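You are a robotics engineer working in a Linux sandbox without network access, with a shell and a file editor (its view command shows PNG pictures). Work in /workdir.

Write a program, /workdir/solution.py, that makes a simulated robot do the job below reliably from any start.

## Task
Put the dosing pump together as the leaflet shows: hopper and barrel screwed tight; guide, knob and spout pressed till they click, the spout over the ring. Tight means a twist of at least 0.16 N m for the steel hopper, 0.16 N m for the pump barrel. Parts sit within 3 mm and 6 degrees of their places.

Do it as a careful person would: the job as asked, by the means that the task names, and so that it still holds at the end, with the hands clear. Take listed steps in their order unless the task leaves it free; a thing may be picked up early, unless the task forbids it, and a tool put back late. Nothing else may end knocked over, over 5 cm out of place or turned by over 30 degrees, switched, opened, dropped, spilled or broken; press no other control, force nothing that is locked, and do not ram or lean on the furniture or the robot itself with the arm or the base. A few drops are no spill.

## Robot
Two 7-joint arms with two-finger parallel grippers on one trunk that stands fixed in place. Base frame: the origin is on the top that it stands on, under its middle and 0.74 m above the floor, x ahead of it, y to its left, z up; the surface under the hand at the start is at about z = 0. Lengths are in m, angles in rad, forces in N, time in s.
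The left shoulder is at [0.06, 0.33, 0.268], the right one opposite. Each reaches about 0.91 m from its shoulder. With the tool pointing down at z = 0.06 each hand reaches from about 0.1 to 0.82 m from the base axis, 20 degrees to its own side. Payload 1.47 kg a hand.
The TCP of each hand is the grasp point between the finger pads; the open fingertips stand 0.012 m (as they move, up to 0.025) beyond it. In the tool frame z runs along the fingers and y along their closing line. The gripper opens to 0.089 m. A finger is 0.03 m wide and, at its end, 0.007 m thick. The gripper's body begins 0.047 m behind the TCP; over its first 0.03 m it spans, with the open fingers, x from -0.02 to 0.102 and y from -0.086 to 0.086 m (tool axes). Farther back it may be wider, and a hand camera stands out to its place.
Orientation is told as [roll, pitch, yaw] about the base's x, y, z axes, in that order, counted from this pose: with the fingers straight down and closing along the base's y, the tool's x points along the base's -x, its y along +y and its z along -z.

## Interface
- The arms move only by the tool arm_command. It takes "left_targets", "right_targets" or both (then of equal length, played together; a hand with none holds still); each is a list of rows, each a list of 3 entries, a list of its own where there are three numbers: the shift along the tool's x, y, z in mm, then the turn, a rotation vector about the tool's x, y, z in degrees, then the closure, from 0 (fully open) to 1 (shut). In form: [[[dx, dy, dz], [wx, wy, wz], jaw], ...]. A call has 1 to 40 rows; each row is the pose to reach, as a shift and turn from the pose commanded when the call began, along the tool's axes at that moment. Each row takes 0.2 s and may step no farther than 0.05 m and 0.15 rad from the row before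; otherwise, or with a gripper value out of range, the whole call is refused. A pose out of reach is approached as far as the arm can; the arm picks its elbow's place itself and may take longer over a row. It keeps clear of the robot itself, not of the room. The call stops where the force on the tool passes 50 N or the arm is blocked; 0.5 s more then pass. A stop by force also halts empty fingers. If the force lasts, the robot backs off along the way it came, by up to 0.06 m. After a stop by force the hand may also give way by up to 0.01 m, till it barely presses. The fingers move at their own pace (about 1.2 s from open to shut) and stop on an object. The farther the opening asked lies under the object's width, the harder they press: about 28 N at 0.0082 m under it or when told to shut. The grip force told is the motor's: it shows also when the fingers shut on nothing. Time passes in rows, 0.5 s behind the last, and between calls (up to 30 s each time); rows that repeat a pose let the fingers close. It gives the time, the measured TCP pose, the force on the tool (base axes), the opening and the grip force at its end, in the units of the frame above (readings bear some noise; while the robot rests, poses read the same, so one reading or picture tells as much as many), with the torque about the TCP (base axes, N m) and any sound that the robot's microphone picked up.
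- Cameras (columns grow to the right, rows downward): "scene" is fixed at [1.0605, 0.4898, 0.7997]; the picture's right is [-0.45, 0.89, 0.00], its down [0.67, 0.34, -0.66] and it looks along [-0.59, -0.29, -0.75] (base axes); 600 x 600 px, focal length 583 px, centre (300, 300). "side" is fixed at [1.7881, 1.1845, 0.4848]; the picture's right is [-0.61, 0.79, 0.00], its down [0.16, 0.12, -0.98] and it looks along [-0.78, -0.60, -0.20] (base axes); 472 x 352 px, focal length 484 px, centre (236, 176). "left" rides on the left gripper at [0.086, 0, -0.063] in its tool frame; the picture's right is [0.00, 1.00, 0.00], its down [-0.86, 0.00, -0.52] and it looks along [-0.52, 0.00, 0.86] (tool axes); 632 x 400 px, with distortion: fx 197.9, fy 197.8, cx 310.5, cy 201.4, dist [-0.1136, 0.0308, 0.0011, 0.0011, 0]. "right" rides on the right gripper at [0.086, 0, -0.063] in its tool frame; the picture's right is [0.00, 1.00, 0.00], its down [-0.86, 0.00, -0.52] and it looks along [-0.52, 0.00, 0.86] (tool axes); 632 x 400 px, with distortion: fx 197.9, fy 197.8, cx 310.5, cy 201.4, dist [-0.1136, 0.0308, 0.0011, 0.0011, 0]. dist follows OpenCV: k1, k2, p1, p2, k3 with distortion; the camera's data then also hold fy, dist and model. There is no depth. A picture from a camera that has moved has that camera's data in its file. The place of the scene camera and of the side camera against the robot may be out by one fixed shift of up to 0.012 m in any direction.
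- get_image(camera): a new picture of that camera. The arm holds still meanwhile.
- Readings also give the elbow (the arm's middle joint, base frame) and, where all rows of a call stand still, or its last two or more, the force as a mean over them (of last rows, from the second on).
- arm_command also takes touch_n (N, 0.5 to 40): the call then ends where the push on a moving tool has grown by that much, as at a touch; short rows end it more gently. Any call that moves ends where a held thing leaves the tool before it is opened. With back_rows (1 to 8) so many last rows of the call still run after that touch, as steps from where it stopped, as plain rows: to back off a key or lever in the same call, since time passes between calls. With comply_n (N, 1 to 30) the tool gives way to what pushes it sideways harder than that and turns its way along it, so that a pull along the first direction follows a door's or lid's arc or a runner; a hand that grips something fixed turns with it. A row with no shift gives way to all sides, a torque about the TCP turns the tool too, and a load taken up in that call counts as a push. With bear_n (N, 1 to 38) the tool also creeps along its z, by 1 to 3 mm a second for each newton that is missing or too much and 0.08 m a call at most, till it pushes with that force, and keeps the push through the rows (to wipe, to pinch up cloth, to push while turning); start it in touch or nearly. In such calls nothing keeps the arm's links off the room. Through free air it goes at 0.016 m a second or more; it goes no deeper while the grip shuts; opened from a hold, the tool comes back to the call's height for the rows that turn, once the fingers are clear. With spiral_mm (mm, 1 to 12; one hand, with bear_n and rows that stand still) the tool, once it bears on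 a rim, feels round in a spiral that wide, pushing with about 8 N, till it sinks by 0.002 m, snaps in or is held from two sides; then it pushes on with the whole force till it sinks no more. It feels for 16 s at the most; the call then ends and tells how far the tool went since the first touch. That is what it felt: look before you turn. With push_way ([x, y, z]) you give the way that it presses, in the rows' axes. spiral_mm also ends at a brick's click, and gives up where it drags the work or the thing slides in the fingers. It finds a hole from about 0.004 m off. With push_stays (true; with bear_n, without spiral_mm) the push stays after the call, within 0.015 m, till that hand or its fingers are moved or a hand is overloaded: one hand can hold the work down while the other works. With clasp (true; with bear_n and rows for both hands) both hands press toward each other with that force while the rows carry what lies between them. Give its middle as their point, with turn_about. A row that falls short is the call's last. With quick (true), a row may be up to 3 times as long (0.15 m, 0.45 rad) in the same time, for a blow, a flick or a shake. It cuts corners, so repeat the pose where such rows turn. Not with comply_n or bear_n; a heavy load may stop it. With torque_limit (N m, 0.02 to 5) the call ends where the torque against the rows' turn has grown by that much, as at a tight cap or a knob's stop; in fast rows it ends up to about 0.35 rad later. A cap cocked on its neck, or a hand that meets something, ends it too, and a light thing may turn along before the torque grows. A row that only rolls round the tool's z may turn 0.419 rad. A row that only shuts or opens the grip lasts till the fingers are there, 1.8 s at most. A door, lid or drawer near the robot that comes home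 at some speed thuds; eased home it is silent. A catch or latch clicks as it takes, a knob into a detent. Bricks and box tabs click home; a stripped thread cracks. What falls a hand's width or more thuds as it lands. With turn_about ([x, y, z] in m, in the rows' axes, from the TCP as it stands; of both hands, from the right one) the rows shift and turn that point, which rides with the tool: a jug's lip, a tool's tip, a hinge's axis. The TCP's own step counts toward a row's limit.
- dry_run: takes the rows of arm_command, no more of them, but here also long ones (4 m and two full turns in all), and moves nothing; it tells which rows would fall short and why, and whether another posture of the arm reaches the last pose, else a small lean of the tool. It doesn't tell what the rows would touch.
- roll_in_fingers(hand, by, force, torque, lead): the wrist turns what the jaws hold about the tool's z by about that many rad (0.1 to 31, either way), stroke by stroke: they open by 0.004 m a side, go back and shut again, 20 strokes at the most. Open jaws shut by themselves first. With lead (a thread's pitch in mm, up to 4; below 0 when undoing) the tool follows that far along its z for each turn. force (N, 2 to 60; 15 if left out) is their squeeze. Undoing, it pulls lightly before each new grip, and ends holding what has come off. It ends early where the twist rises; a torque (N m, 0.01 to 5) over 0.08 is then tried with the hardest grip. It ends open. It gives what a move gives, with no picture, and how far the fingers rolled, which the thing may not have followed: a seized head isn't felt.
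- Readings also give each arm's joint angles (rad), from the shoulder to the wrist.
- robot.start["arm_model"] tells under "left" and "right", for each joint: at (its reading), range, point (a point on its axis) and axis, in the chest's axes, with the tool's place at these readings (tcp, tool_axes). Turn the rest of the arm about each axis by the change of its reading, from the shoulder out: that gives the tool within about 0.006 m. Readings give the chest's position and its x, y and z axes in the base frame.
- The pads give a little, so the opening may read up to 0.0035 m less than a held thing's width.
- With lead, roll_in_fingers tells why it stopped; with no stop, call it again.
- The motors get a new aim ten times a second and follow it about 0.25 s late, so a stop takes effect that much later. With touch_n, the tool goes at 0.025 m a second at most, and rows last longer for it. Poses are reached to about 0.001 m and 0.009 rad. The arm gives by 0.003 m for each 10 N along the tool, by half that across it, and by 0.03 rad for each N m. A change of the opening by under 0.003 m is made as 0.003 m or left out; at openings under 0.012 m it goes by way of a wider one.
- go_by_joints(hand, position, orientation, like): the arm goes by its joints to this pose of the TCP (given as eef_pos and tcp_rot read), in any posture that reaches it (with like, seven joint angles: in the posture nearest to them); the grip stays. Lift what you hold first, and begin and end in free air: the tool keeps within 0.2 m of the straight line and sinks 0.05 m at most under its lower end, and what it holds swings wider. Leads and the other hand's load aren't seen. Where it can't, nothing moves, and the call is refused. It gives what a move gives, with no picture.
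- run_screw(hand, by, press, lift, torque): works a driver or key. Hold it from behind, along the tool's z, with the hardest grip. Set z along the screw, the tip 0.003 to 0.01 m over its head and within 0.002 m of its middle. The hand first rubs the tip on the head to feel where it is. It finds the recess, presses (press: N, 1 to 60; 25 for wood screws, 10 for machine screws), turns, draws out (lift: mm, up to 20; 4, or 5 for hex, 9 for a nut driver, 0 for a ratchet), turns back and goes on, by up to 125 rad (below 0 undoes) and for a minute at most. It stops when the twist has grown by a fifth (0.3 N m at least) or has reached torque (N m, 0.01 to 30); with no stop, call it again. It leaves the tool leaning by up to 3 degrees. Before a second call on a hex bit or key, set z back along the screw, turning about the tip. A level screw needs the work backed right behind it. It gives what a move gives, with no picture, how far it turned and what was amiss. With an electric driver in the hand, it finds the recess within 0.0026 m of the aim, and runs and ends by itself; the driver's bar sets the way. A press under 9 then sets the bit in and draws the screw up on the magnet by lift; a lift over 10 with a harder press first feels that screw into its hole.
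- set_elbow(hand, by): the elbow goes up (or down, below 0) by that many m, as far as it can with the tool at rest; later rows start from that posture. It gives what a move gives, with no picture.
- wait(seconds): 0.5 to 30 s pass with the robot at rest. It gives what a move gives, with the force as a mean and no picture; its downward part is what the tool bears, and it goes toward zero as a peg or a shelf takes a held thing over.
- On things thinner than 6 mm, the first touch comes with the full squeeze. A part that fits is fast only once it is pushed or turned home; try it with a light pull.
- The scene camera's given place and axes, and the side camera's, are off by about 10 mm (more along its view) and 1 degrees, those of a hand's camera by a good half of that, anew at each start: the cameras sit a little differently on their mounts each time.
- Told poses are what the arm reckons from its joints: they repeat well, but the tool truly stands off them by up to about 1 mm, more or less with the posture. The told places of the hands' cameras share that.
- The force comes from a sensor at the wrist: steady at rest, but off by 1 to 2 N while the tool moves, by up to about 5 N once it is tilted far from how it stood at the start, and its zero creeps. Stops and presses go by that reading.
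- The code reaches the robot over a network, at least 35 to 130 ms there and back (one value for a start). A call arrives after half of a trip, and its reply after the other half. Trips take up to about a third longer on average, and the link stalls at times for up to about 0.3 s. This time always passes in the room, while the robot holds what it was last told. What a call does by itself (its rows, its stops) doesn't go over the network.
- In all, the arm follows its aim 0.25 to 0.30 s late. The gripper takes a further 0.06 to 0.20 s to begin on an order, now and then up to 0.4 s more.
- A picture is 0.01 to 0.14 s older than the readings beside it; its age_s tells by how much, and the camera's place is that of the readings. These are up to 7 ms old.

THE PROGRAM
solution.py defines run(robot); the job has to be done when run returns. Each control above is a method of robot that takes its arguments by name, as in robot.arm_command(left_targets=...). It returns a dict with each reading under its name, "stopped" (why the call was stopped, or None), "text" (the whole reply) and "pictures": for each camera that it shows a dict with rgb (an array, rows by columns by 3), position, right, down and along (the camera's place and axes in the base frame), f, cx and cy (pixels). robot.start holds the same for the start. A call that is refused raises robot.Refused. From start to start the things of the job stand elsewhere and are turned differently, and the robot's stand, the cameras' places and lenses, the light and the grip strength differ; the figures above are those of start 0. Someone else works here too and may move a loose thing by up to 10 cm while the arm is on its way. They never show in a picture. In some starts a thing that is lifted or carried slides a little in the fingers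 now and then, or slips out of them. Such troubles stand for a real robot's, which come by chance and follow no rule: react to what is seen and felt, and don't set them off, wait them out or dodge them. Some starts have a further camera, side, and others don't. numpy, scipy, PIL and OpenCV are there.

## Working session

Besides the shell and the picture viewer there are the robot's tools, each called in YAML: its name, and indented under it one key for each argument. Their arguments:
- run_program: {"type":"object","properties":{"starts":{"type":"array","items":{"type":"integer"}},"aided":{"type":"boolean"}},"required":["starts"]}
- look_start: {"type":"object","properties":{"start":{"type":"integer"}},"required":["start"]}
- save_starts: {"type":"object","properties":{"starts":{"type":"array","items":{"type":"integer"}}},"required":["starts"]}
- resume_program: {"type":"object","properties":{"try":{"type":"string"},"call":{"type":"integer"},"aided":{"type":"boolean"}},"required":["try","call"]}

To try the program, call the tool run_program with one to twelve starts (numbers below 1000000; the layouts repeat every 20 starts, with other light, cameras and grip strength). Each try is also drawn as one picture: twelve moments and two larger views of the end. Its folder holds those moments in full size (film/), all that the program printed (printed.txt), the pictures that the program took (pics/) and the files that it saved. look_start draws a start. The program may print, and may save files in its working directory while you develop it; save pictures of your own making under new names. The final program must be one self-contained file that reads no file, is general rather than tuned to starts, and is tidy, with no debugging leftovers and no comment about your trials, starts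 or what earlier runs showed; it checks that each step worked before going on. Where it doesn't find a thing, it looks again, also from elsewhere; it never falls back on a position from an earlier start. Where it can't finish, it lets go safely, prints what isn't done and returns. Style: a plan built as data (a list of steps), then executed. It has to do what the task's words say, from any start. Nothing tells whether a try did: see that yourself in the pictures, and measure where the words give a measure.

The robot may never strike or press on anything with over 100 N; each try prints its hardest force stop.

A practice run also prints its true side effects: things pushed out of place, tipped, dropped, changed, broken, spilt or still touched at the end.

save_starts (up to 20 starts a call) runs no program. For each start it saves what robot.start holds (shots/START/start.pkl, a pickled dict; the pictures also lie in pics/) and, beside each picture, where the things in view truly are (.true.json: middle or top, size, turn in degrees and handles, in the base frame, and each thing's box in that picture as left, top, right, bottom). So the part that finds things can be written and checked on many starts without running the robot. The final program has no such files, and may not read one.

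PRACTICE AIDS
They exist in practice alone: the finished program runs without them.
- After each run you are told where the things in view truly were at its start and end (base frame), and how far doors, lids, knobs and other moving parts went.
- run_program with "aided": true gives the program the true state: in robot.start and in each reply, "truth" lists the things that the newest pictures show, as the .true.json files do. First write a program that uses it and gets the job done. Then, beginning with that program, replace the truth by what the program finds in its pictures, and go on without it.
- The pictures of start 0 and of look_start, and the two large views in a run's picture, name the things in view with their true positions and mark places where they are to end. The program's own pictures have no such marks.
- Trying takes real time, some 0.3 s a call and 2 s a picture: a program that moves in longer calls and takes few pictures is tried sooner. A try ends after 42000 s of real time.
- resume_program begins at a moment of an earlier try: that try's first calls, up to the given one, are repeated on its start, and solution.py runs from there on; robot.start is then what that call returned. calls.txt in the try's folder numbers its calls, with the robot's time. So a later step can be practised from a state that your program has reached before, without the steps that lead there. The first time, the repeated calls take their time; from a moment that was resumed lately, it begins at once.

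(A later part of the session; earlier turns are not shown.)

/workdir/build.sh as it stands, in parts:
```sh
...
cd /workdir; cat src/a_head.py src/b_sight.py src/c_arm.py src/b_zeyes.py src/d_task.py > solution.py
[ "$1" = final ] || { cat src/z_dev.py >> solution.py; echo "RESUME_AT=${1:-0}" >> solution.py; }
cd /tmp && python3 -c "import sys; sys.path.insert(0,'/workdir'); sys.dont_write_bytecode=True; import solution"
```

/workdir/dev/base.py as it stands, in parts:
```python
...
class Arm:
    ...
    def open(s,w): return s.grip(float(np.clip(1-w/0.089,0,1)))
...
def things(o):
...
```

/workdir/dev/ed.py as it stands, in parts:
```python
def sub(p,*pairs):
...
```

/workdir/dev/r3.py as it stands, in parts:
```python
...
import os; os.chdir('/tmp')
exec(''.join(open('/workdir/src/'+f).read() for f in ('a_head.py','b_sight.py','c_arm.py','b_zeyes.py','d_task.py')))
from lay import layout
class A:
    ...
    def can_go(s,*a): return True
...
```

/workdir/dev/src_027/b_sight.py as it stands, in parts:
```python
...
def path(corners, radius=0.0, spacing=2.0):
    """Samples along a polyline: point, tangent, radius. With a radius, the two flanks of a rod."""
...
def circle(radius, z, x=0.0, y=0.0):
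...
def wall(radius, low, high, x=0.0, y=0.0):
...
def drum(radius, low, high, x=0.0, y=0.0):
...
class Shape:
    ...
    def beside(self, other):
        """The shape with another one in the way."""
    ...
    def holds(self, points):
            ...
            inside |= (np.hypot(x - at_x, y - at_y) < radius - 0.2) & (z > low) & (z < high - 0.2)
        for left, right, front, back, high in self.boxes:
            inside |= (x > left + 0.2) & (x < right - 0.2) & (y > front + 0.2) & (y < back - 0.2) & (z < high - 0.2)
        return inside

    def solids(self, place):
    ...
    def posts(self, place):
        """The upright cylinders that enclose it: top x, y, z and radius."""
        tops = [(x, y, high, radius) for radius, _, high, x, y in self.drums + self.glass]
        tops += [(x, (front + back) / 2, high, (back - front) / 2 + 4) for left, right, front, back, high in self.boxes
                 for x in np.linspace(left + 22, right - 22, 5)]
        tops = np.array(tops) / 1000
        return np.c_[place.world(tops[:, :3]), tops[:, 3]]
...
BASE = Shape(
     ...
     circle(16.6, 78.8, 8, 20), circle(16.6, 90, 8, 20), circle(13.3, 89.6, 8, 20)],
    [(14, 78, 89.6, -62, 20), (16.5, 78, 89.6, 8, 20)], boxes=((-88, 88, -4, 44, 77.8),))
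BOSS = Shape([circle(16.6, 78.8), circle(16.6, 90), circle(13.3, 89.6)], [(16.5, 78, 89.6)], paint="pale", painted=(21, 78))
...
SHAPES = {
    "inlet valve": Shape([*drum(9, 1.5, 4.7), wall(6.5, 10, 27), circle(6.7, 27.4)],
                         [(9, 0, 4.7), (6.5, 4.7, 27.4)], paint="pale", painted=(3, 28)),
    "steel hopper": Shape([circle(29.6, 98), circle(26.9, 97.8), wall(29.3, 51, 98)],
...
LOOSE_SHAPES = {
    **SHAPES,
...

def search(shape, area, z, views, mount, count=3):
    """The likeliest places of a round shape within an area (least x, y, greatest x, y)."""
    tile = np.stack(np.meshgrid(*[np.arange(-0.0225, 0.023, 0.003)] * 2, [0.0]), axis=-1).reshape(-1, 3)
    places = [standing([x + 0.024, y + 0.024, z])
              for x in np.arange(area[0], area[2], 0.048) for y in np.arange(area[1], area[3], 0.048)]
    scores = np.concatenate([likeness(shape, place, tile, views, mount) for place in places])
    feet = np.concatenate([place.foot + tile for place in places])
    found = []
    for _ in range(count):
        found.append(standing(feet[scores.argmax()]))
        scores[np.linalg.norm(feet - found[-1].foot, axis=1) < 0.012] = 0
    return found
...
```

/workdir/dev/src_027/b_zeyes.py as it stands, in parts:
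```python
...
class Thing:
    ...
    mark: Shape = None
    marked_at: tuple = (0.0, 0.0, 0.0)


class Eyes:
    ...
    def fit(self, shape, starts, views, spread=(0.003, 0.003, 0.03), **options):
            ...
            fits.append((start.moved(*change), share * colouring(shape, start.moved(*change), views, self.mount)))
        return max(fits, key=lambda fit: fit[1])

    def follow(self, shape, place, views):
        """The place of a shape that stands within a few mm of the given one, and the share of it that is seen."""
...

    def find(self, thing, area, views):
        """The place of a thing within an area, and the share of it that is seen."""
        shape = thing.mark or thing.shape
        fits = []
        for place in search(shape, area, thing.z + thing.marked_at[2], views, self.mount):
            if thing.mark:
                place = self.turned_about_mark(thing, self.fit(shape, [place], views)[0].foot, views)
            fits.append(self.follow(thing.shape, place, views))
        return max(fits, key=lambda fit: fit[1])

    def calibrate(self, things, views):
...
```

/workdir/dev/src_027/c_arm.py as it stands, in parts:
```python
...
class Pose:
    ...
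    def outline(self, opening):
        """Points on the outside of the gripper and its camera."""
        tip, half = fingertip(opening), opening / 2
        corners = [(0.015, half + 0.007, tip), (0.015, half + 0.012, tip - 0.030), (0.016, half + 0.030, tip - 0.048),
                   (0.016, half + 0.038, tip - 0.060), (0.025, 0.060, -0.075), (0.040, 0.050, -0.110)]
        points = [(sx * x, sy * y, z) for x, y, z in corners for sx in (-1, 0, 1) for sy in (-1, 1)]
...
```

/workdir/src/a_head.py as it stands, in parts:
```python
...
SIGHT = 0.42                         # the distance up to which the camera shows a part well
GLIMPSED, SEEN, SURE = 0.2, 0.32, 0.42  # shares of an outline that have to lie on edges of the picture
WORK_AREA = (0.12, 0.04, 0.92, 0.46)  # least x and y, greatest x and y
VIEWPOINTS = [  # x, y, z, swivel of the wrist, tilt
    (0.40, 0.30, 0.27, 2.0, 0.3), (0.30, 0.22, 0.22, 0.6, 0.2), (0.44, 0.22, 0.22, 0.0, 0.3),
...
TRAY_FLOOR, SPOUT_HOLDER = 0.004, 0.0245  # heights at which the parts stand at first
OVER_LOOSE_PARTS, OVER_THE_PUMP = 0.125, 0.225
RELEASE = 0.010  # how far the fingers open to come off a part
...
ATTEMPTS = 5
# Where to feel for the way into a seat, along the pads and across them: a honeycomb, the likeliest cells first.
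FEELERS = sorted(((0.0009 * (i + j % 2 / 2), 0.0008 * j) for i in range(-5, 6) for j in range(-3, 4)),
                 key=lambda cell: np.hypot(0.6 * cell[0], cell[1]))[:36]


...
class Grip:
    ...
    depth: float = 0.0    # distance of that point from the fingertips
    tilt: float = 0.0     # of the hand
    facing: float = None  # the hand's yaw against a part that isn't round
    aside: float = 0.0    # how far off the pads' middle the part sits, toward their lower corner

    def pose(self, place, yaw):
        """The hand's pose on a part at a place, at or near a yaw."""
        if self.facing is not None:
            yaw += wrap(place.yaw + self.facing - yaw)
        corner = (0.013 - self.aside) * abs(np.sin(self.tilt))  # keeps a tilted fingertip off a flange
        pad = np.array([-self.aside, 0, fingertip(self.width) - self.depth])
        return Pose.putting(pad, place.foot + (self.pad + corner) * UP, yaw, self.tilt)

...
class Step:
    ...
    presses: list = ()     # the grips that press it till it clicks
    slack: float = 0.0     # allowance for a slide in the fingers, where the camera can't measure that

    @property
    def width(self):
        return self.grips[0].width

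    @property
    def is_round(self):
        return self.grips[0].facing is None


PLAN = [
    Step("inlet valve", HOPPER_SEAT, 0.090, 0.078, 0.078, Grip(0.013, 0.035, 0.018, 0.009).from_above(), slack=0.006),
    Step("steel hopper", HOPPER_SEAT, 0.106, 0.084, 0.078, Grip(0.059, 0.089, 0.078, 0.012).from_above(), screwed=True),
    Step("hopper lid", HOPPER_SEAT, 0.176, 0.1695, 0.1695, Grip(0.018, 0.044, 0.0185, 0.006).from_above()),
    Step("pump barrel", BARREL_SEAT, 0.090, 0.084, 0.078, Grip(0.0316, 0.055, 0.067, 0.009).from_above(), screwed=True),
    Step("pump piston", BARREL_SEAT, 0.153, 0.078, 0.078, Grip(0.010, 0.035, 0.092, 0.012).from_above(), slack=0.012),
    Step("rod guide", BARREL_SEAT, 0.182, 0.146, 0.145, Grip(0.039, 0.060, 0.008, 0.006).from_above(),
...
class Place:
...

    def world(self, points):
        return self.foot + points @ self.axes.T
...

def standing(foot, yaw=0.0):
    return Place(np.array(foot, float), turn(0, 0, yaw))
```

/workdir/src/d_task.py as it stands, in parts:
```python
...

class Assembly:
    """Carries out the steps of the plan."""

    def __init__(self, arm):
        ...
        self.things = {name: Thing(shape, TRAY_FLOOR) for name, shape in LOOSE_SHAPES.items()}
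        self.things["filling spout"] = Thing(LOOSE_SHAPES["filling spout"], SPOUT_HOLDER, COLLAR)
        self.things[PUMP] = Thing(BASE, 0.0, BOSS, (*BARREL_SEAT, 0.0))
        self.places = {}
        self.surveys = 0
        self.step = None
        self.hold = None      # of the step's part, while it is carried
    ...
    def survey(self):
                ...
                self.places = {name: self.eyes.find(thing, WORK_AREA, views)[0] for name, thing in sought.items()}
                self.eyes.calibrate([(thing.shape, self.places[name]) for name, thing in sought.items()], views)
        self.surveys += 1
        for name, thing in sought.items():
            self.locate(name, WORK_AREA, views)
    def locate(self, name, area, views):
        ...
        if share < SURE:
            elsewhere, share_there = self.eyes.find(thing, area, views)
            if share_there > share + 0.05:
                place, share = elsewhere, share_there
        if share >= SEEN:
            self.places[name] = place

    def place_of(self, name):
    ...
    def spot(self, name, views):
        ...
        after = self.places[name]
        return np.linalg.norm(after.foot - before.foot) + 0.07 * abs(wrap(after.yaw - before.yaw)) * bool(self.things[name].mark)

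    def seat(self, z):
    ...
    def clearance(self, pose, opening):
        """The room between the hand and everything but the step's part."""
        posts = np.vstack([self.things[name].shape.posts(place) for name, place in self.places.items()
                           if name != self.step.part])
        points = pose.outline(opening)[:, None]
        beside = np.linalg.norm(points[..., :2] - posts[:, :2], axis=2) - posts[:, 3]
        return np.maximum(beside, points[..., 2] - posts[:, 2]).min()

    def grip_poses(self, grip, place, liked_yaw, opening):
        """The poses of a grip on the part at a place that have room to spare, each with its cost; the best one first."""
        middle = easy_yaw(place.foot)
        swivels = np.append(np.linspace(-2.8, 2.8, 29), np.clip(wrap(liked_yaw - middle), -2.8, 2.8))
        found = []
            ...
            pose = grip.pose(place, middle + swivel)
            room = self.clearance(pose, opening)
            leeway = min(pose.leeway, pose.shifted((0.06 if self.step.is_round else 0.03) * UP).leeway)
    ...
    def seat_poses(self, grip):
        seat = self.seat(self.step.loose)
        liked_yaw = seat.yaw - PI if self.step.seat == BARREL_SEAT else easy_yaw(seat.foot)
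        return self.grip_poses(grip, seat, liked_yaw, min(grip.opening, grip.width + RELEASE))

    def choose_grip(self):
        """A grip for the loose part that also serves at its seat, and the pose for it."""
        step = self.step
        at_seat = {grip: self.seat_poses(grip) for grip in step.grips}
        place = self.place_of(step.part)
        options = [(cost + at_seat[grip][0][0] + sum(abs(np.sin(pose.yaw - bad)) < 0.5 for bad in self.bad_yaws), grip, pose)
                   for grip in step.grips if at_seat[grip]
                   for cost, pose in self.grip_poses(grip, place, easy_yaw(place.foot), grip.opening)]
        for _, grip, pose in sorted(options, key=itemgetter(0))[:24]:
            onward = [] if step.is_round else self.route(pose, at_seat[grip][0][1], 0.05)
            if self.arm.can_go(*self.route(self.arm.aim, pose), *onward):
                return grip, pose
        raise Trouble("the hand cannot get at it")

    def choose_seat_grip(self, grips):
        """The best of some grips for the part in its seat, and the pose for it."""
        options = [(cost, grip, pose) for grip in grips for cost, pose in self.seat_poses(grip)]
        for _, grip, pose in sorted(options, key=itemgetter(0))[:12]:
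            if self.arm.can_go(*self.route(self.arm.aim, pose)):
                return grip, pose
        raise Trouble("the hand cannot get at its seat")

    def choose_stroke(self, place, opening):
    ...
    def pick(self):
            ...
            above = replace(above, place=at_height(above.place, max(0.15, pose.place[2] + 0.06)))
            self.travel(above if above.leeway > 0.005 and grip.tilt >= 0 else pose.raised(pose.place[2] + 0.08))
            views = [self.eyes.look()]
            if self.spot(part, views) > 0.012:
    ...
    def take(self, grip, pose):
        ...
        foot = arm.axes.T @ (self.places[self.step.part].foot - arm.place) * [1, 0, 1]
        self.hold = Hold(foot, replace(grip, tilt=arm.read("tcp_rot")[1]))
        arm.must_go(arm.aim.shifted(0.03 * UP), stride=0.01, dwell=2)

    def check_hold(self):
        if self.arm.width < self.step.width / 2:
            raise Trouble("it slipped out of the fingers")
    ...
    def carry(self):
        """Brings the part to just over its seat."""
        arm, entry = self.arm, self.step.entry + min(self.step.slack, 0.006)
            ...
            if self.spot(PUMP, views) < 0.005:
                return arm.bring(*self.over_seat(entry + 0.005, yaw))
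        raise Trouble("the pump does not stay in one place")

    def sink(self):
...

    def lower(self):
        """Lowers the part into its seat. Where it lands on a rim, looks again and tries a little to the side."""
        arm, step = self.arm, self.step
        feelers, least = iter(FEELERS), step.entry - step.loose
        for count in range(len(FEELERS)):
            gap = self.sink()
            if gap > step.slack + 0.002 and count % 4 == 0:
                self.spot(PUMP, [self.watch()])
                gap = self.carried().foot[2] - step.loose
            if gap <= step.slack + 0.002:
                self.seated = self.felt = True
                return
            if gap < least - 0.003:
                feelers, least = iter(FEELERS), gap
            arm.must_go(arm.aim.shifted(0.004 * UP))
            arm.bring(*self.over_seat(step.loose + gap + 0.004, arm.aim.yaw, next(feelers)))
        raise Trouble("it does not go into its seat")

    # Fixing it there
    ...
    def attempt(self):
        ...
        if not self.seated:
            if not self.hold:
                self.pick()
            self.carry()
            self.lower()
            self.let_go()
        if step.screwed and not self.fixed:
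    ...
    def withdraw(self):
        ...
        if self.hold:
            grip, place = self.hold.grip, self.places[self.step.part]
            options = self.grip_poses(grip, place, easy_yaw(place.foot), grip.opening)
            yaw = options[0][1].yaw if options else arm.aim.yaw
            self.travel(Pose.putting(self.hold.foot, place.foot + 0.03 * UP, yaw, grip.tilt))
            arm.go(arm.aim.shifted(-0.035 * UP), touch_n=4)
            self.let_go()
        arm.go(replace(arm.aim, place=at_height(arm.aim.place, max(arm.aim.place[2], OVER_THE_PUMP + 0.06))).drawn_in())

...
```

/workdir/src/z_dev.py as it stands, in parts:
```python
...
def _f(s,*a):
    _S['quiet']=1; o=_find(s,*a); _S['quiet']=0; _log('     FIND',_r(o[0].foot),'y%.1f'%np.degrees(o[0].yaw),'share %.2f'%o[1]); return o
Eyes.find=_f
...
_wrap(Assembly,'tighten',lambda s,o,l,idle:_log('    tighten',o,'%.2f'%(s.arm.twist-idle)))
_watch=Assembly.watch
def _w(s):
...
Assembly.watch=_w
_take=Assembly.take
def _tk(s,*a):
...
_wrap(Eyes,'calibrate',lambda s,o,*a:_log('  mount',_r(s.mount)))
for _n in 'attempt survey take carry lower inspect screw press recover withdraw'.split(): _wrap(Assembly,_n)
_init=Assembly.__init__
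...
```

View /workdir/start0/pics/000_side.png

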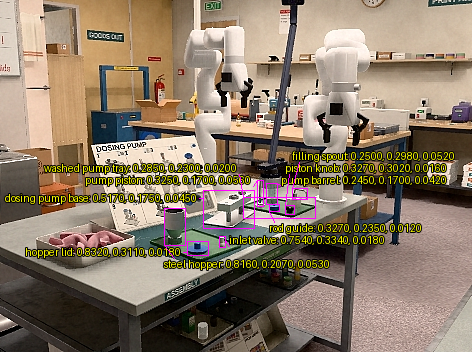

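```bash
cd /workdir; cp -r src dev/src_029; python3 - <<'P'
import sys; sys.path.insert(0,'dev')
from ed import sub
sub('a_head.py',
("GLIMPSED, SEEN, SURE = 0.2, 0.32, 0.42","GLIMPSED, SEEN, SURE = 0.24, 0.32, 0.42"),
('''VIEWPOINTS = [''','''LEAFLET_FOOT, LEAFLET_SLOPE = 0.10, 0.7  # it keeps to y < foot - slope * z
VIEWPOINTS = ['''),
('''# Where to feel for the way into a seat, along the pads and across them: a honeycomb, the likeliest cells first.
FEELERS = sorted(((0.0009 * (i + j % 2 / 2), 0.0008 * j) for i in range(-5, 6) for j in range(-3, 4)),
                 key=lambda cell: np.hypot(0.6 * cell[0], cell[1]))[:36]
''','''PECKS = 32    # tries at finding the way into a seat ...
FEELERS = [(0.0009 * (i + j % 2 / 2), 0.0008 * j)  # ... on this honeycomb, along the pads and across them
           for i in range(-7, 8) for j in range(-4, 5)]
HEADINGS = np.arange(24) * PI / 12
'''),
('''    tilt: float = 0.0     # of the hand
    facing: float = None  # the hand's yaw against a part that isn't round
''','''    tilt: float = 0.0     # of the hand, when the part is upright
    facing: float = None  # the hand's yaw against a part that isn't round or that lies on its side
'''),
('''        if self.facing is not None:
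            yaw += wrap(place.yaw + self.facing - yaw)
''','''        tilt = self.tilt
        if self.facing is not None:
            yaw += wrap(place.yaw + self.facing - yaw)
            tilt += place.lean * np.sin(self.facing)
'''),
("Pose.putting(pad, place.foot + (self.pad + corner) * UP, yaw, self.tilt)","Pose.putting(pad, place.world((self.pad + corner) * UP), yaw, tilt)"),
('''    slack: float = 0.0     # allowance for a slide in the fingers, where the camera can't measure that
''','''    slack: float = 0.0     # allowance for a slide in the fingers, where the camera can't measure that
    gauged: bool = False   # whether a longer slide is measured by touch
    righting: list = ()    # grips for it when it has toppled; the first one can set it on its foot
'''),
('''PLAN = [
    Step("inlet valve", HOPPER_SEAT, 0.090, 0.078, 0.078, Grip(0.013, 0.035, 0.018, 0.009).from_above(), slack=0.006),
''','''PLAN = [
    Step("inlet valve", HOPPER_SEAT, 0.090, 0.078, 0.078, Grip(0.013, 0.035, 0.018, 0.0075).from_above(),
         slack=0.006, gauged=True,
         righting=[Grip(0.013, 0.026, 0.018, 0.002, 1.05 - VALVE_LEAN, PI / 2, 0.010),
                   *(Grip(0.013, 0.024, 0.013, 0.008, -side * VALVE_LEAN, side * PI / 2) for side in (1, -1))]),
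'''),
('''OVER_LOOSE_PARTS,''','''VALVE_LEAN, VALVE_HUB = 1.69, 0.0097      # of a toppled valve: its axis from upright, its foot's middle over the floor
OVER_LOOSE_PARTS,'''),
('''    def world(self, points):''','''    @property
    def lean(self):
        return np.arctan2(np.hypot(*self.axes[:2, 2]), self.axes[2, 2])

    @property
    def is_lying(self):
        return self.lean > 1

    def world(self, points):'''),
('''def standing(foot, yaw=0.0):
    return Place(np.array(foot, float), turn(0, 0, yaw))
''','''def standing(foot, yaw=0.0, lean=0.0):
    return Place(np.array(foot, float), turn(0, 0, yaw) @ turn(-lean, 0, 0))
'''),
)
sub('b_sight.py',
('''Shape([*drum(9, 1.5, 4.7), wall(6.5, 10, 27), circle(6.7, 27.4)],
                         [(9, 0, 4.7), (6.5, 4.7, 27.4)], paint="pale", painted=(3, 28)),''',
'''Shape([circle(9, 1.2), wall(9, 1, 8), wall(6.5, 11, 27), circle(6.6, 27.5)],
                         [(9, 0, 8), (6.5, 8, 27.5)], paint="pale", painted=(3, 24)),'''),
('''def search(shape, area, z, views, mount, count=3):
    """The likeliest places of a round shape within an area (least x, y, greatest x, y)."""
''','''def search(shape, stances, area, taken, views, mount, count=3):
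    """The likeliest places of a shape, in one of its stances, within an area and off the posts of other things."""
'''),
('''    places = [standing([x + 0.024, y + 0.024, z])
''','''    places = [stance.moved(x + 0.024, y + 0.024) for stance in stances
'''),
('''    found = []
    for _ in range(count):
        found.append(standing(feet[scores.argmax()]))
''','''    for *middle, _, radius in taken:
        scores[np.linalg.norm(feet[:, :2] - middle, axis=1) < radius + 0.005] = 0
    found = []
    for _ in range(count):
        found.append(replace(places[scores.argmax() // len(tile)], foot=feet[scores.argmax()]))
'''),
("boxes=((-88, 88, -4, 44, 77.8),))","boxes=((-88, 88, -4, 44, 77.8), (-99, 99, -54, 54, 7)))"),
('''        tops += [(x, (front + back) / 2, high, (back - front) / 2 + 4) for left, right, front, back, high in self.boxes
                 for x in np.linspace(left + 22, right - 22, 5)]
''','''        for left, right, front, back, high in self.boxes:
            half = (back - front) / 2
            tops += [(x, front + half, high, half + 4) for x in np.linspace(left + half - 2, right - half + 2, 5)]
'''),
)
sub('b_zeyes.py',
('''    marked_at: tuple = (0.0, 0.0, 0.0)
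''','''    marked_at: tuple = (0.0, 0.0, 0.0)
    toppled: list = ()  # the ways in which it may lie on its side
'''),
('''    def find(self, thing, area, views):
        """The place of a thing within an area, and the share of it that is seen."""
        shape = thing.mark or thing.shape
        fits = []
        for place in search(shape, area, thing.z + thing.marked_at[2], views, self.mount):
            if thing.mark:
                place = self.turned_about_mark(thing, self.fit(shape, [place], views)[0].foot, views)
            fits.append(self.follow(thing.shape, place, views))
        return max(fits, key=lambda fit: fit[1])
''','''    def find(self, thing, area, views, taken=()):
        """The place of a thing within an area, and the share of it that is seen."""
        shape = thing.mark or thing.shape
        fits = []
        for place in search(shape, [standing((thing.z + thing.marked_at[2]) * UP)], area, taken, views, self.mount):
            if thing.mark:
                place = self.turned_about_mark(thing, self.fit(shape, [place], views)[0].foot, views)
            fits.append(self.follow(thing.shape, place, views))
        if thing.toppled and max(share for _, share in fits) < SURE + 0.05:
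            fits += [self.follow(shape, place, views) for place in search(shape, thing.toppled, area, taken, views, self.mount)]
        return max(fits, key=itemgetter(1))
'''),
("        return max(fits, key=lambda fit: fit[1])\n\n    def follow","        return max(fits, key=itemgetter(1))\n\n    def follow"),
)
sub('c_arm.py',
('''(0.025, 0.060, -0.075), (0.040, 0.050, -0.110)]''','''(0.025, 0.060, -0.075), (0.040, 0.050, -0.110),
                   (0.045, 0.040, -0.155), (0.050, 0.040, -0.200), (0.050, 0.040, -0.245), (0.050, 0.040, -0.290)]'''),
('''"""Points on the outside of the gripper and its camera."""''','''"""Points on the outside of the gripper, its camera and the wrist."""'''),
)
P
cat > dev/pl.py <<'P'
"""load(run) -> views of a run's left pictures (fingers masked), with the run's final mount"""
import sys,glob,json,re,time; sys.dont_write_bytecode=True
from PIL import Image
exec(''.join(open(f'/workdir/src/{n}.py').read() for n in ('a_head','b_sight','c_arm','b_zeyes')),globals())
np.set_printoptions(precision=1,suppress=True,linewidth=190)
def hand_solids(p,R,w):
    tip,h=fingertip(w),w/2
    links=([(h,tip),(h+.007,tip),(h+.012,tip-.03),(h,tip-.035)],[(h,tip-.03),(h+.013,tip-.025),(h+.038,tip-.04),(h+.045,tip-.06),(.07,-.05),(h,-.05)],[(0,-.04),(.09,-.04),(0,-.06),(.09,-.06)])
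    return [p+np.array([(x,side*y,z) for y,z in link for x in (-.015,.015)])@R.T for link in links for side in (-1,1)]
def mount_of(run):
    return np.array(eval(re.findall(r'mount (\[.*\])',open(f'/workdir/runs/{run}/log.txt').read())[-1]))/1000
def pic(run,k,w=0.035):
    """k = 'pic' number of the log"""
    f=sorted(glob.glob(f'/workdir/runs/{run}/pics/*_left.png'),key=lambda f:int(f.split('/')[-1].split('_')[0]))[k]
    p=json.load(open(f[:-4]+'.json')); p['rgb']=np.array(Image.open(f).convert('RGB')); v=View(p)
    c,s=.8555,.5178; R=v.axes@np.array([[0,1,0],[-c,0,-s],[-s,0,c]])
    v.tcp=v.place-R@CAMERA_PLACE; v.R=R
    return v.without(hand_solids(v.tcp,R,w),mount_of(run))
def eyes(run):
    e=Eyes(None); e.mount=mount_of(run); return e
def draw(v,items,mount,k=4,box=None):
    im=cv2.resize(v.rgb,None,fx=k,fy=k,interpolation=cv2.INTER_CUBIC)[...,::-1].copy()
    m=cv2.resize(v.clear,None,fx=k,fy=k,interpolation=cv2.INTER_NEAREST)==0; im[m]=im[m]//2+np.array([0,0,60],np.uint8)
    P=[]
    for shape,place in items:
        _,px,n=v.outline(shape,place,mount); P+=list(px)
        for p in px: cv2.circle(im,(int(((p.real+.5)*k-.5)*16),int(((p.imag+.5)*k-.5)*16)),14,(0,0,255),-1,cv2.LINE_AA,4)
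    if box:
        c=np.mean(P); x=int(np.clip(c.real*k-box/2,0,im.shape[1]-box)); y=int(np.clip(c.imag*k-box/2,0,im.shape[0]-box)); im=im[y:y+box,x:x+box]
    return im
def sheet(ims,cols,out='/workdir/view/c.png'):
    h,w=ims[0].shape[:2]; rows=-(-len(ims)//cols); W=np.zeros((rows*h,cols*w,3),np.uint8)
    for i,im in enumerate(ims): W[i//cols*h:i//cols*h+im.shape[0],i%cols*w:i%cols*w+im.shape[1]]=im
    cv2.imwrite(out,W)
P
cat > dev/t1.py <<'P'
exec(open('/workdir/dev/pl.py').read())
run='029_start37'; e=eyes(run); sh=SHAPES['inlet valve']
th=Thing(sh,TRAY_FLOOR,toppled=[standing((TRAY_FLOOR+VALVE_HUB)*UP,y,VALVE_LEAN) for y in HEADINGS])
ims=[]
for k in (10,11,12,13):
    v=pic(run,k); t=time.time(); p,s=e.find(th,(.6,.13,.84,.37),[v]); up=e.find(replace(th,toppled=()),(.6,.13,.84,.37),[v])
    print(k,p.foot*1000,p.world(.014*UP)*1000,np.degrees([p.yaw,p.lean]),'%.2f'%s,'upright %.2f'%up[1],'%.1fs'%(time.time()-t)); ims.append(draw(v,[(sh,p)],e.mount,8,300))
taken=np.vstack([LOOSE_SHAPES[n].posts(standing([*xy,.004])) for n,xy in (('pump piston',(.325,.17)),('pump barrel',(.245,.17)))])
for ks in (range(14,23),range(23,32)):
    V=[pic(run,k) for k in ks]; t=time.time(); p,s=e.find(th,WORK_AREA,V,taken); up=e.find(replace(th,toppled=()),WORK_AREA,V,taken)
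    print(p.world(.014*UP)*1000,np.degrees([p.yaw,p.lean]),'%.2f'%s,'upright',up[0].foot*1000,'%.2f'%up[1],'%.1fs'%(time.time()-t))
    ims+=[draw(v,[(sh,p)],e.mount,8,300) for v in V[3:5]]
sheet(ims,4)
P
python3 dev/t1.py
```

```text
10 [694.6 303.6   4. ] [694.6 303.6  18. ] [-0.  0.] 0.47 upright 0.47 1.1s
11 [712.1 266.    4. ] [712.1 266.   18. ] [0. 0.] 0.62 upright 0.62 0.2s
12 [727.6 235.2  13.7] [734.3 222.9  12. ] [-151.5   96.8] 0.54 upright 0.35 1.2s
13 [727.5 235.5  13.7] [734.3 223.3  12. ] [-151.    96.8] 0.63 upright 0.27 1.2s
[733.9 224.   12. ] [-152.4   96.8] 0.62 upright [230.6 263.8   4. ] 0.29 34.4s
[733.9 224.4  12. ] [-152.4   96.8] 0.62 upright [731.  229.1   4. ] 0.30 31.7s
```

View /workdir/view/c.png

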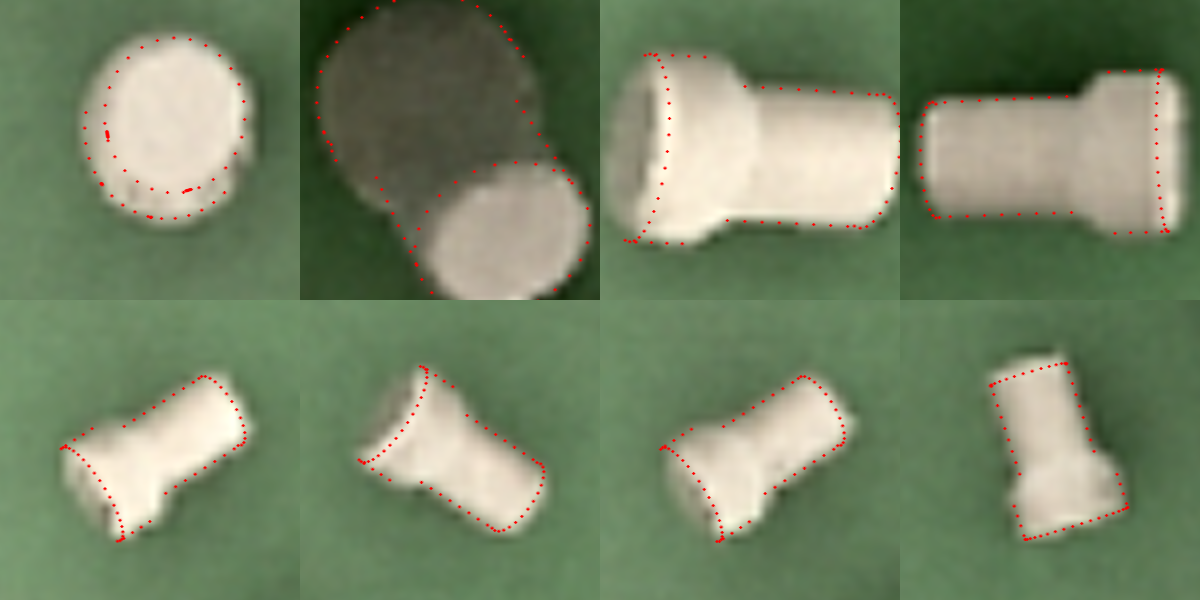

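```bash
cd /workdir; cat > dev/t2.py <<'P'
exec(open('/workdir/dev/pl.py').read())
import os
D=[(9,0,8),(6.5,8,27.5)]
VAR={'old':Shape([*drum(9, 1.5, 4.7), wall(6.5, 10, 27), circle(6.7, 27.4)],[(9, 0, 4.7), (6.5, 4.7, 27.4)], paint="pale", painted=(3, 28)),
 'new':SHAPES['inlet valve'],
 'b':Shape([circle(9,1.2),wall(9,1,8),circle(9,7.5),wall(6.5,11,27),circle(6.6,27.5)],D,paint='pale',painted=(3,24)),
 'c':Shape([circle(9,1.2),wall(9,1,8),circle(9,4),wall(6.5,11,27),circle(6.6,27.5)],[(9,1.2,4),(8.5,4,8),(6.5,8,27.5)],paint='pale',painted=(3,24)),
 'd':Shape([circle(9.1,1.2),wall(9.1,1,8),circle(9.1,4),wall(6.6,11,27),circle(6.5,27.8)],[(9,1.2,4),(8.5,4,8),(6.5,8,27.5)],paint='pale',painted=(3,26))}
R={k:[] for k in VAR}
for d in sorted(glob.glob('/workdir/runs/02[789]_*')):
    run=os.path.basename(d); L=open(d+'/log.txt').read(); e=eyes(run)
    if run=='029_start37': continue
    L=L[:L.index('attempt steel')]
    S=re.findall(r'spot inlet valve pic (\d+) moved \S+ TRUE \[(.*?)\]',L)[-2:]
    I=re.search(r'inspect \n\s+follow 1 \[(.*?)\] y(\S+).*\n(?:.*FIND.*\n)?\s+spot pump base pic (\d+)',L)
    base=standing(np.array(eval(I.group(1)))/1000,np.radians(float(I.group(2)))); seat=Place(base.world(np.array([*HOPPER_SEAT,.078])),base.axes)
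    V=[pic(run,int(k)) for k,_ in S]; vi=pic(run,int(I.group(3)),.023); T=standing([*np.array(eval(S[-1][1]))/1000,.004])
    for k,sh in VAR.items():
        a=[e.follow(sh,T,v) for v in (V[:1],V[1:],V)]
        r=e.rise(sh.beside(BASE.shifted((*-np.array(HOPPER_SEAT),-.078))),seat,[vi],np.arange(-.006,.013,.002))
        R[k].append([x[1] for x in a]+[1000*np.linalg.norm(a[0][0].foot-a[1][0].foot),1000*np.linalg.norm(a[2][0].foot-T.foot),1000*r[0],r[1],run=='028_start25'])
np.set_printoptions(precision=2)
for k,r in R.items():
    r=np.array(r); ok=r[r[:,-1]==0]
    print(k,'mean',np.abs(ok).mean(0)[:-1],'min',ok.min(0)[[0,1,2,5,6]],'max',ok.max(0)[[3,4,5]],'empty',r[r[:,-1]==1][0,5:7])
P
python3 dev/t2.py
```

```text
old mean [0.54 0.49 0.52 0.61 1.   0.88 0.4 ] min [ 0.44  0.4   0.41 -1.36  0.3 ] max [1.36 2.17 3.63] empty [-5.67  0.23]
new mean [0.36 0.55 0.47 0.86 1.05 0.8  0.4 ] min [ 0.22  0.45  0.35 -1.83  0.31] max [2.14 2.45 3.02] empty [-5.29  0.22]
b mean [0.46 0.49 0.49 0.39 1.04 0.8  0.4 ] min [ 0.35  0.4   0.38 -1.83  0.31] max [0.86 2.19 3.02] empty [-5.29  0.22]
c mean [0.52 0.52 0.53 0.62 1.   0.8  0.4 ] min [ 0.41  0.45  0.43 -1.83  0.31] max [1.68 2.17 3.02] empty [-5.29  0.22]
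d mean [0.52 0.52 0.53 0.51 0.99 0.82 0.4 ] min [ 0.41  0.45  0.43 -2.28  0.3 ] max [1.05 2.2  2.57] empty [-5.47  0.23]
```

```bash
cd /workdir; python3 - <<'P'
import sys; sys.path.insert(0,'dev')
from ed import sub
sub('b_sight.py',
('''Shape([circle(9, 1.2), wall(9, 1, 8), wall(6.5, 11, 27), circle(6.6, 27.5)],
                         [(9, 0, 8), (6.5, 8, 27.5)], paint="pale", painted=(3, 24)),''',
'''Shape([circle(9.1, 1.2), circle(9.1, 4), wall(9.1, 1, 8), wall(6.6, 11, 27), circle(6.5, 27.8)],
                         [(9, 1.2, 4), (8.5, 4, 8), (6.5, 8, 27.5)], paint="pale", painted=(3, 26)),'''))
sub('d_task.py',
('''class Assembly:
''','''def next_feeler(gaps):
    """The untried cell that lies nearest to those where a part sank deepest; gaps holds how high it stayed in each."""
    weights = np.exp((min(gaps.values()) - np.array(list(gaps.values()))) / 0.0004)
    middle = weights @ np.array(list(gaps)) / weights.sum()
    return min((cell for cell in FEELERS if cell not in gaps), key=lambda cell: np.linalg.norm((cell - middle) * [0.6, 1]))


class Assembly:
'''),
('''        self.things["filling spout"] =''','''        self.things["inlet valve"] = Thing(LOOSE_SHAPES["inlet valve"], TRAY_FLOOR, toppled=[
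            standing((TRAY_FLOOR + VALVE_HUB) * UP, yaw, VALVE_LEAN) for yaw in HEADINGS])
        self.things["filling spout"] ='''),
('''        self.places = {}
''','''        self.places = {}
        self.first_places = {}
'''),
('''                self.eyes.calibrate([(thing.shape, self.places[name]) for name, thing in sought.items()], views)
''','''                self.eyes.calibrate([(thing.shape, self.places[name]) for name, thing in sought.items()], views)
            self.first_places = dict(self.places)
'''),
('''            elsewhere, share_there = self.eyes.find(thing, area, views)
            if share_there > share + 0.05:
                place, share = elsewhere, share_there
        if share >= SEEN:
            self.places[name] = place
''','''            elsewhere, share_there = self.eyes.find(thing, area, views, self.posts(but=name))
            if share_there > max(share + 0.05, SEEN):
                place, share = elsewhere, share_there
        if share > GLIMPSED:
            self.places[name] = place

    def posts(self, but):
        """The upright cylinders that enclose all things but one."""
        return np.vstack([np.zeros((0, 4))] + [self.things[name].shape.posts(place) for name, place in self.places.items()
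                                               if name != but])
'''),
('''        return np.linalg.norm(after.foot - before.foot) + 0.07 * abs(wrap(after.yaw - before.yaw)) * bool(self.things[name].mark)
''','''        return np.linalg.norm(after.foot - before.foot) + 0.05 * np.linalg.norm(after.axes - before.axes)
'''),
('''        posts = np.vstack([self.things[name].shape.posts(place) for name, place in self.places.items()
                           if name != self.step.part])
        points = pose.outline(opening)[:, None]
        beside = np.linalg.norm(points[..., :2] - posts[:, :2], axis=2) - posts[:, 3]
        return np.maximum(beside, points[..., 2] - posts[:, 2]).min()
''','''        posts, points = self.posts(but=self.step.part), pose.outline(opening)
        beside = np.linalg.norm(points[:, None, :2] - posts[:, :2], axis=2) - posts[:, 3]
        off_leaflet = points[:, 1] + LEAFLET_SLOPE * points[:, 2] - LEAFLET_FOOT
        return np.maximum(beside, points[:, 2:] - posts[:, 2]).min(initial=off_leaflet.min())
'''),
('''    def grip_poses(self, grip, place, liked_yaw, opening):
        """The poses of a grip on the part at a place that have room to spare, each with its cost; the best one first."""
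        middle = easy_yaw(place.foot)
''','''    def grip_poses(self, grip, place, liked_yaw=None):
        """The poses of a grip on the part at a place that have room to spare, each with its cost; the best one first."""
        middle = easy_yaw(place.foot)
        liked_yaw = middle if liked_yaw is None else liked_yaw
'''),
("room = self.clearance(pose, opening)","room = self.clearance(pose, grip.opening)"),
('''        seat = self.seat(self.step.loose)
        liked_yaw = seat.yaw - PI if self.step.seat == BARREL_SEAT else easy_yaw(seat.foot)
        return self.grip_poses(grip, seat, liked_yaw, min(grip.opening, grip.width + RELEASE))
''','''        seat = self.seat(self.step.loose)
        narrow = replace(grip, opening=min(grip.opening, grip.width + RELEASE))
        return self.grip_poses(narrow, seat, seat.yaw - PI if self.step.seat == BARREL_SEAT else None)

    def best_in_reach(self, options, onward=lambda choice, pose: []):
        """Of some options (cost, choice, pose), the choice and pose of the cheapest that the arm gets to, and on from."""
        for _, choice, pose in sorted(options, key=itemgetter(0))[:24]:
            if self.arm.can_go(*self.route(self.arm.aim, pose), *onward(choice, pose)):
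                return choice, pose
        raise Trouble("the hand has no room or no reach for it")
'''),
('''        step = self.step
        at_seat = {grip: self.seat_poses(grip) for grip in step.grips}
        place = self.place_of(step.part)
        options = [(cost + at_seat[grip][0][0] + sum(abs(np.sin(pose.yaw - bad)) < 0.5 for bad in self.bad_yaws), grip, pose)
                   for grip in step.grips if at_seat[grip]
                   for cost, pose in self.grip_poses(grip, place, easy_yaw(place.foot), grip.opening)]
        for _, grip, pose in sorted(options, key=itemgetter(0))[:24]:
            onward = [] if step.is_round else self.route(pose, at_seat[grip][0][1], 0.05)
            if self.arm.can_go(*self.route(self.arm.aim, pose), *onward):
                return grip, pose
        raise Trouble("the hand cannot get at it")
''','''        step = self.step
        at_seat = {grip: self.seat_poses(grip) for grip in step.grips}
        place = self.place_of(step.part)
        if place.is_lying:
            further_costs = dict.fromkeys(step.righting, 0.0)
        else:
            further_costs = {grip: poses[0][0] for grip, poses in at_seat.items() if poses}
        options = [(cost + further + sum(abs(np.sin(pose.yaw - bad)) < 0.5 for bad in self.bad_yaws), grip, pose)
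                   for grip, further in further_costs.items() for cost, pose in self.grip_poses(grip, place)]
        if step.is_round:
            return self.best_in_reach(options)
        return self.best_in_reach(options, lambda grip, pose: self.route(pose, at_seat[grip][0][1], 0.05))
'''),
('''        options = [(cost, grip, pose) for grip in grips for cost, pose in self.seat_poses(grip)]
        for _, grip, pose in sorted(options, key=itemgetter(0))[:12]:
            if self.arm.can_go(*self.route(self.arm.aim, pose)):
                return grip, pose
        raise Trouble("the hand cannot get at its seat")
''','''        return self.best_in_reach([(cost, grip, pose) for grip in grips for cost, pose in self.seat_poses(grip)])
'''),
('''            self.travel(above if above.leeway > 0.005 and grip.tilt >= 0 else pose.raised(pose.place[2] + 0.08))
''','''            self.travel(above if above.leeway > 0.005 and 0 <= pose.tilt < 0.8 else pose.raised(pose.place[2] + 0.08))
'''),
('''        self.hold = Hold(foot, replace(grip, tilt=arm.read("tcp_rot")[1]))
''','''        self.hold = Hold(foot, replace(grip, tilt=grip.tilt + arm.read("tcp_rot")[1] - pose.tilt))
'''),
('''    def check_hold(self):
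''','''    def set_down(self, places, next_grip):
        """Sets the carried part down at the one of some places that suits the hand best, now and for a next grip."""
        arm = self.arm
        place, pose = self.best_in_reach([(cost + next_cost, place, pose) for place in places
                                          for next_cost, _ in self.grip_poses(next_grip, place)[:1]
                                          for cost, pose in self.grip_poses(self.hold.grip, place)])
        self.travel(Pose.putting(self.hold.foot, place.foot + 0.02 * UP, pose.yaw, pose.tilt))
        self.check_hold()
        arm.go(arm.aim.shifted(-0.03 * UP), stride=0.002, touch_n=3)
        self.places[self.step.part] = place
        self.let_go()

    def fetch(self):
        """Gets the part into the hand. A toppled one is turned to where the hand can right it, and set on its foot."""
        step, thing = self.step, self.things[self.step.part]
        x, y, _ = self.first_places[step.part].foot if self.first_places else np.zeros(3)
        for _ in range(4):
            if not self.hold:
                self.pick()
            if not self.places[step.part].is_lying:
                return
            x, y, _ = self.first_places[step.part].foot
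            if self.hold.grip.aside == step.righting[0].aside:
                self.set_down([standing((x, y, thing.z), yaw) for yaw in HEADINGS], self.hold.grip)
            else:
                self.set_down([stance.moved(x, y) for stance in thing.toppled], step.righting[0])
        raise Trouble("it does not stay on its foot")

    def check_hold(self):
'''),
('''        x, y, _ = self.first_places[step.part].foot if self.first_places else np.zeros(3)
''',''),
('''        """Brings the part to just over its seat."""''','''        """Brings the part to just over its seat; gives the views of the pump that it went by."""'''),
('''                return arm.bring(*self.over_seat(entry + 0.005, yaw))
''','''                arm.bring(*self.over_seat(entry + 0.005, yaw))
                return views
'''),
('''    def lower(self):
        """Lowers the part into its seat. Where it lands on a rim, looks again and tries a little to the side."""
        arm, step = self.arm, self.step
        feelers, least = iter(FEELERS), step.entry - step.loose
        for count in range(len(FEELERS)):
            gap = self.sink()
            if gap > step.slack + 0.002 and count % 4 == 0:
                self.spot(PUMP, [self.watch()])
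                gap = self.carried().foot[2] - step.loose
            if gap <= step.slack + 0.002:
                self.seated = self.felt = True
                return
            if gap < least - 0.003:
                feelers, least = iter(FEELERS), gap
            arm.must_go(arm.aim.shifted(0.004 * UP))
            arm.bring(*self.over_seat(step.loose + gap + 0.004, arm.aim.yaw, next(feelers)))
        raise Trouble("it does not go into its seat")
''','''    def gauge(self):
        """Measures how far the carried part has slid, by setting its foot on the rim of the seat."""
        arm, step = self.arm, self.step
        arm.must_go(arm.aim.shifted((step.entry - step.loose + 0.004) * UP))
        arm.bring(*self.over_seat(self.carried().foot[2], arm.aim.yaw, (0.008, 0.0)), within=0.001)
        self.hold = replace(self.hold, slide=self.hold.slide + self.sink() + step.loose - step.entry)

    def lower(self, views):
        """Lowers the part into its seat. Where it lands on a rim, looks again and tries a little to the side."""
        arm, step = self.arm, self.step
        cell, gaps = (0.0, 0.0), {}
        for count in range(PECKS):
            gap = self.sink()
            if gap > step.slack + 0.002 and count % 4 == 0:
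                self.spot(PUMP, [*views, self.watch()])
                gap = self.carried().foot[2] - step.loose
            if gap <= step.slack + 0.002:
                self.seated = self.felt = True
                return
            gaps = {tried: high for tried, high in gaps.items() if high < gap + 0.004} | {cell: gap}
            cell = next_feeler(gaps)
            if step.gauged and count % 8 == 3:
                self.gauge()
            arm.must_go(arm.aim.shifted(0.004 * UP))
            arm.bring(*self.over_seat(self.carried().foot[2], arm.aim.yaw, cell))
        raise Trouble("it does not go into its seat")
'''),
('''            if not self.hold:
                self.pick()
            self.carry()
            self.lower()
''','''            self.fetch()
            self.lower(self.carry())
'''),
('''            grip, place = self.hold.grip, self.places[self.step.part]
            options = self.grip_poses(grip, place, easy_yaw(place.foot), grip.opening)
            yaw = options[0][1].yaw if options else arm.aim.yaw
            self.travel(Pose.putting(self.hold.foot, place.foot + 0.03 * UP, yaw, grip.tilt))
            arm.go(arm.aim.shifted(-0.035 * UP), touch_n=4)
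            self.let_go()
''','''            self.set_down([self.places[self.step.part]], self.hold.grip)
'''),
)
s=open('src/z_dev.py').read()
a=s.index('_watch=Assembly.watch'); b=s.index('_take=Assembly.take')
s=s[:a]+s[b:]
s=s.replace("'attempt survey take carry lower","'attempt survey take set_down gauge carry lower")
s=s.replace("_log('     FIND',_r(o[0].foot),'y%.1f'%np.degrees(o[0].yaw)","_log('     FIND',_r(o[0].foot),'y%.1f'%np.degrees(o[0].yaw),'LYING'*int(o[0].is_lying)")
open('src/z_dev.py','w').write(s)
P
./build.sh 0; python3 dev/r3.py | cut -c1-220 | head -20
```

```text
0 valv t0.00 L28/196 r5 | hopp t0.40 L42/118 r47 | lid t0.40 L39/130 r6 | barr t0.00 L21/217 r26 | pist t0.00 L90/211 r5 | guid t0.00 L48/215 r16 | knob t0.00 L33/203 r20 | spou t0.54 L10/191 r4
1 valv t0.00 L68/241 r4 | hopp t0.25 L50/204 r47 | lid t0.25 L47/216 r6 | barr t0.00 L21/227 r26 | pist t0.00 L90/221 r5 | guid t0.00 L48/225 r15 | knob t0.00 L33/213 r20 | spou t-0.54 L28/90 r3
2 valv t0.00 L69/218 r5 | hopp t0.25 L25/226 r47 | lid t0.25 L43/237 r6 | barr t0.00 L21/224 r26 | pist t0.00 L90/231 r5 | guid t0.00 L48/226 r16 | knob t0.00 L33/240 r17 | spou t0.54 L10/60 r4
3 valv t0.00 L49/241 r5 | hopp t0.25 L36/200 r47 | lid t0.25 L29/212 r6 | barr t0.00 L21/231 r26 | pist t0.00 L90/225 r5 | guid t0.00 L48/229 r15 | knob t0.00 L33/217 r20 | spou t0.54 L10/125 r4
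4 valv t0.00 L46/218 r4 | hopp t0.25 L20/226 r47 | lid t0.25 L22/237 r6 | barr t0.00 L21/239 r26 | pist t0.00 L90/240 r5 | guid t0.00 L48/241 r16 | knob t0.00 L33/232 r20 | spou t0.54 L10/57 r4
5 valv t0.00 L43/226 r5 | hopp t0.40 L36/180 r47 | lid t0.25 L18/230 r6 | barr t0.00 L34/224 r30 | pist t0.00 L99/218 r5 | guid t0.00 L53/222 r16 | knob t0.00 L33/210 r20 | spou t-0.46 L18/123 r4
6 valv t0.00 L87/177 r5 | hopp t0.25 L50/220 r47 | lid t0.25 L63/211 r6 | barr t0.00 L39/167 r31 | pist t0.00 L101/162 r5 | guid t0.00 L49/166 r15 | knob t0.00 L24/155 r20 | spou t-0.46 L26/52 r4
7 valv t0.00 L38/169 r4 | hopp t0.40 L48/235 r47 | lid t0.25 L14/203 r6 | barr t0.00 L26/202 r26 | pist t0.00 L96/196 r5 | guid t0.00 L56/200 r15 | knob t0.00 L41/189 r20 | spou t0.54 L13/105 r4
8 valv t0.00 L159/123 r4 | hopp t0.00 L40/147 r47 | lid t0.00 L77/166 r6 | barr t0.25 L19/148 r36 | pist t0.00 L51/211 r5 | guid t0.00 L1/206 r15 | knob t0.25 L22/165 r19 | spou t-0.62 L16/237 r4
10 valv t0.00 L37/204 r4 | hopp t0.40 L47/126 r47 | lid t0.25 L14/178 r6 | barr t0.00 L38/236 r32 | pist t0.00 L102/243 r5 | guid t0.00 L54/238 r15 | knob t0.00 L32/235 r20 | spou t0.46 L22/156 r4
11 valv t0.00 L62/217 r4 | hopp t0.25 L17/227 r47 | lid t0.25 L37/238 r6 | barr t0.00 L32/164 r32 | pist t0.00 L96/159 r5 | guid t0.00 L49/162 r16 | knob t0.00 L27/152 r20 | spou t-0.46 L17/25 r4
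12 valv t0.00 L58/191 r5 | hopp t0.25 L25/152 r47 | lid t0.25 L34/166 r6 | barr t0.00 L21/229 r26 | pist t0.00 L90/223 r5 | guid t0.00 L48/227 r16 | knob t0.00 L33/215 r20 | spou t-0.54 L10/79 r4
13 valv t0.00 L26/198 r4 | hopp t0.40 L28/120 r47 | lid t0.40 L36/131 r6 | barr t0.00 L36/207 r26 | pist t0.00 L104/201 r5 | guid t0.00 L60/205 r15 | knob t0.00 L43/193 r20 | spou t-0.46 L17/102 r4
14 valv t0.00 L82/223 r4 | hopp t0.25 L35/183 r47 | lid t0.25 L57/195 r6 | barr t0.00 L32/201 r30 | pist t0.00 L96/196 r5 | guid t0.00 L49/200 r16 | knob t0.00 L28/188 r20 | spou t-0.46 L16/66 r4
15 valv t0.00 L41/180 r4 | hopp t0.40 L26/102 r47 | lid t0.25 L16/156 r6 | barr t0.00 L21/221 r26 | pist t0.00 L90/228 r5 | guid t0.00 L48/223 r16 | knob t0.00 L33/237 r20 | spou t0.54 L10/151 r4
16 valv t0.00 L60/193 r5 | hopp t0.25 L19/235 r47 | lid t0.25 L35/225 r6 | barr t0.00 L21/198 r26 | pist t0.00 L90/193 r5 | guid t0.00 L48/197 r16 | knob t0.00 L33/185 r20 | spou t0.54 L10/129 r4
17 valv t0.00 L86/243 r4 | hopp t0.40 L47/163 r47 | lid t0.25 L64/213 r6 | barr t0.00 L21/240 r26 | pist t0.00 L90/234 r5 | guid t0.00 L48/238 r16 | knob t0.00 L33/225 r20 | spou t0.54 L10/97 r4
18 valv t0.00 L107/228 r5 | hopp t0.25 L56/187 r47 | lid t0.00 L26/226 r6 | barr t0.00 L21/217 r26 | pist t0.00 L90/223 r5 | guid t0.00 L48/219 r15 | knob t0.00 L33/233 r19 | spou t0.54 L10/45 r4
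19 valv t0.00 L84/238 r4 | hopp t0.25 L27/207 r47 | lid t0.25 L58/218 r6 | barr t0.00 L21/218 r26 | pist t0.00 L90/213 r5 | guid t0.00 L48/217 r16 | knob t0.00 L33/204 r20 | spou t0.54 L10/150 r4
```

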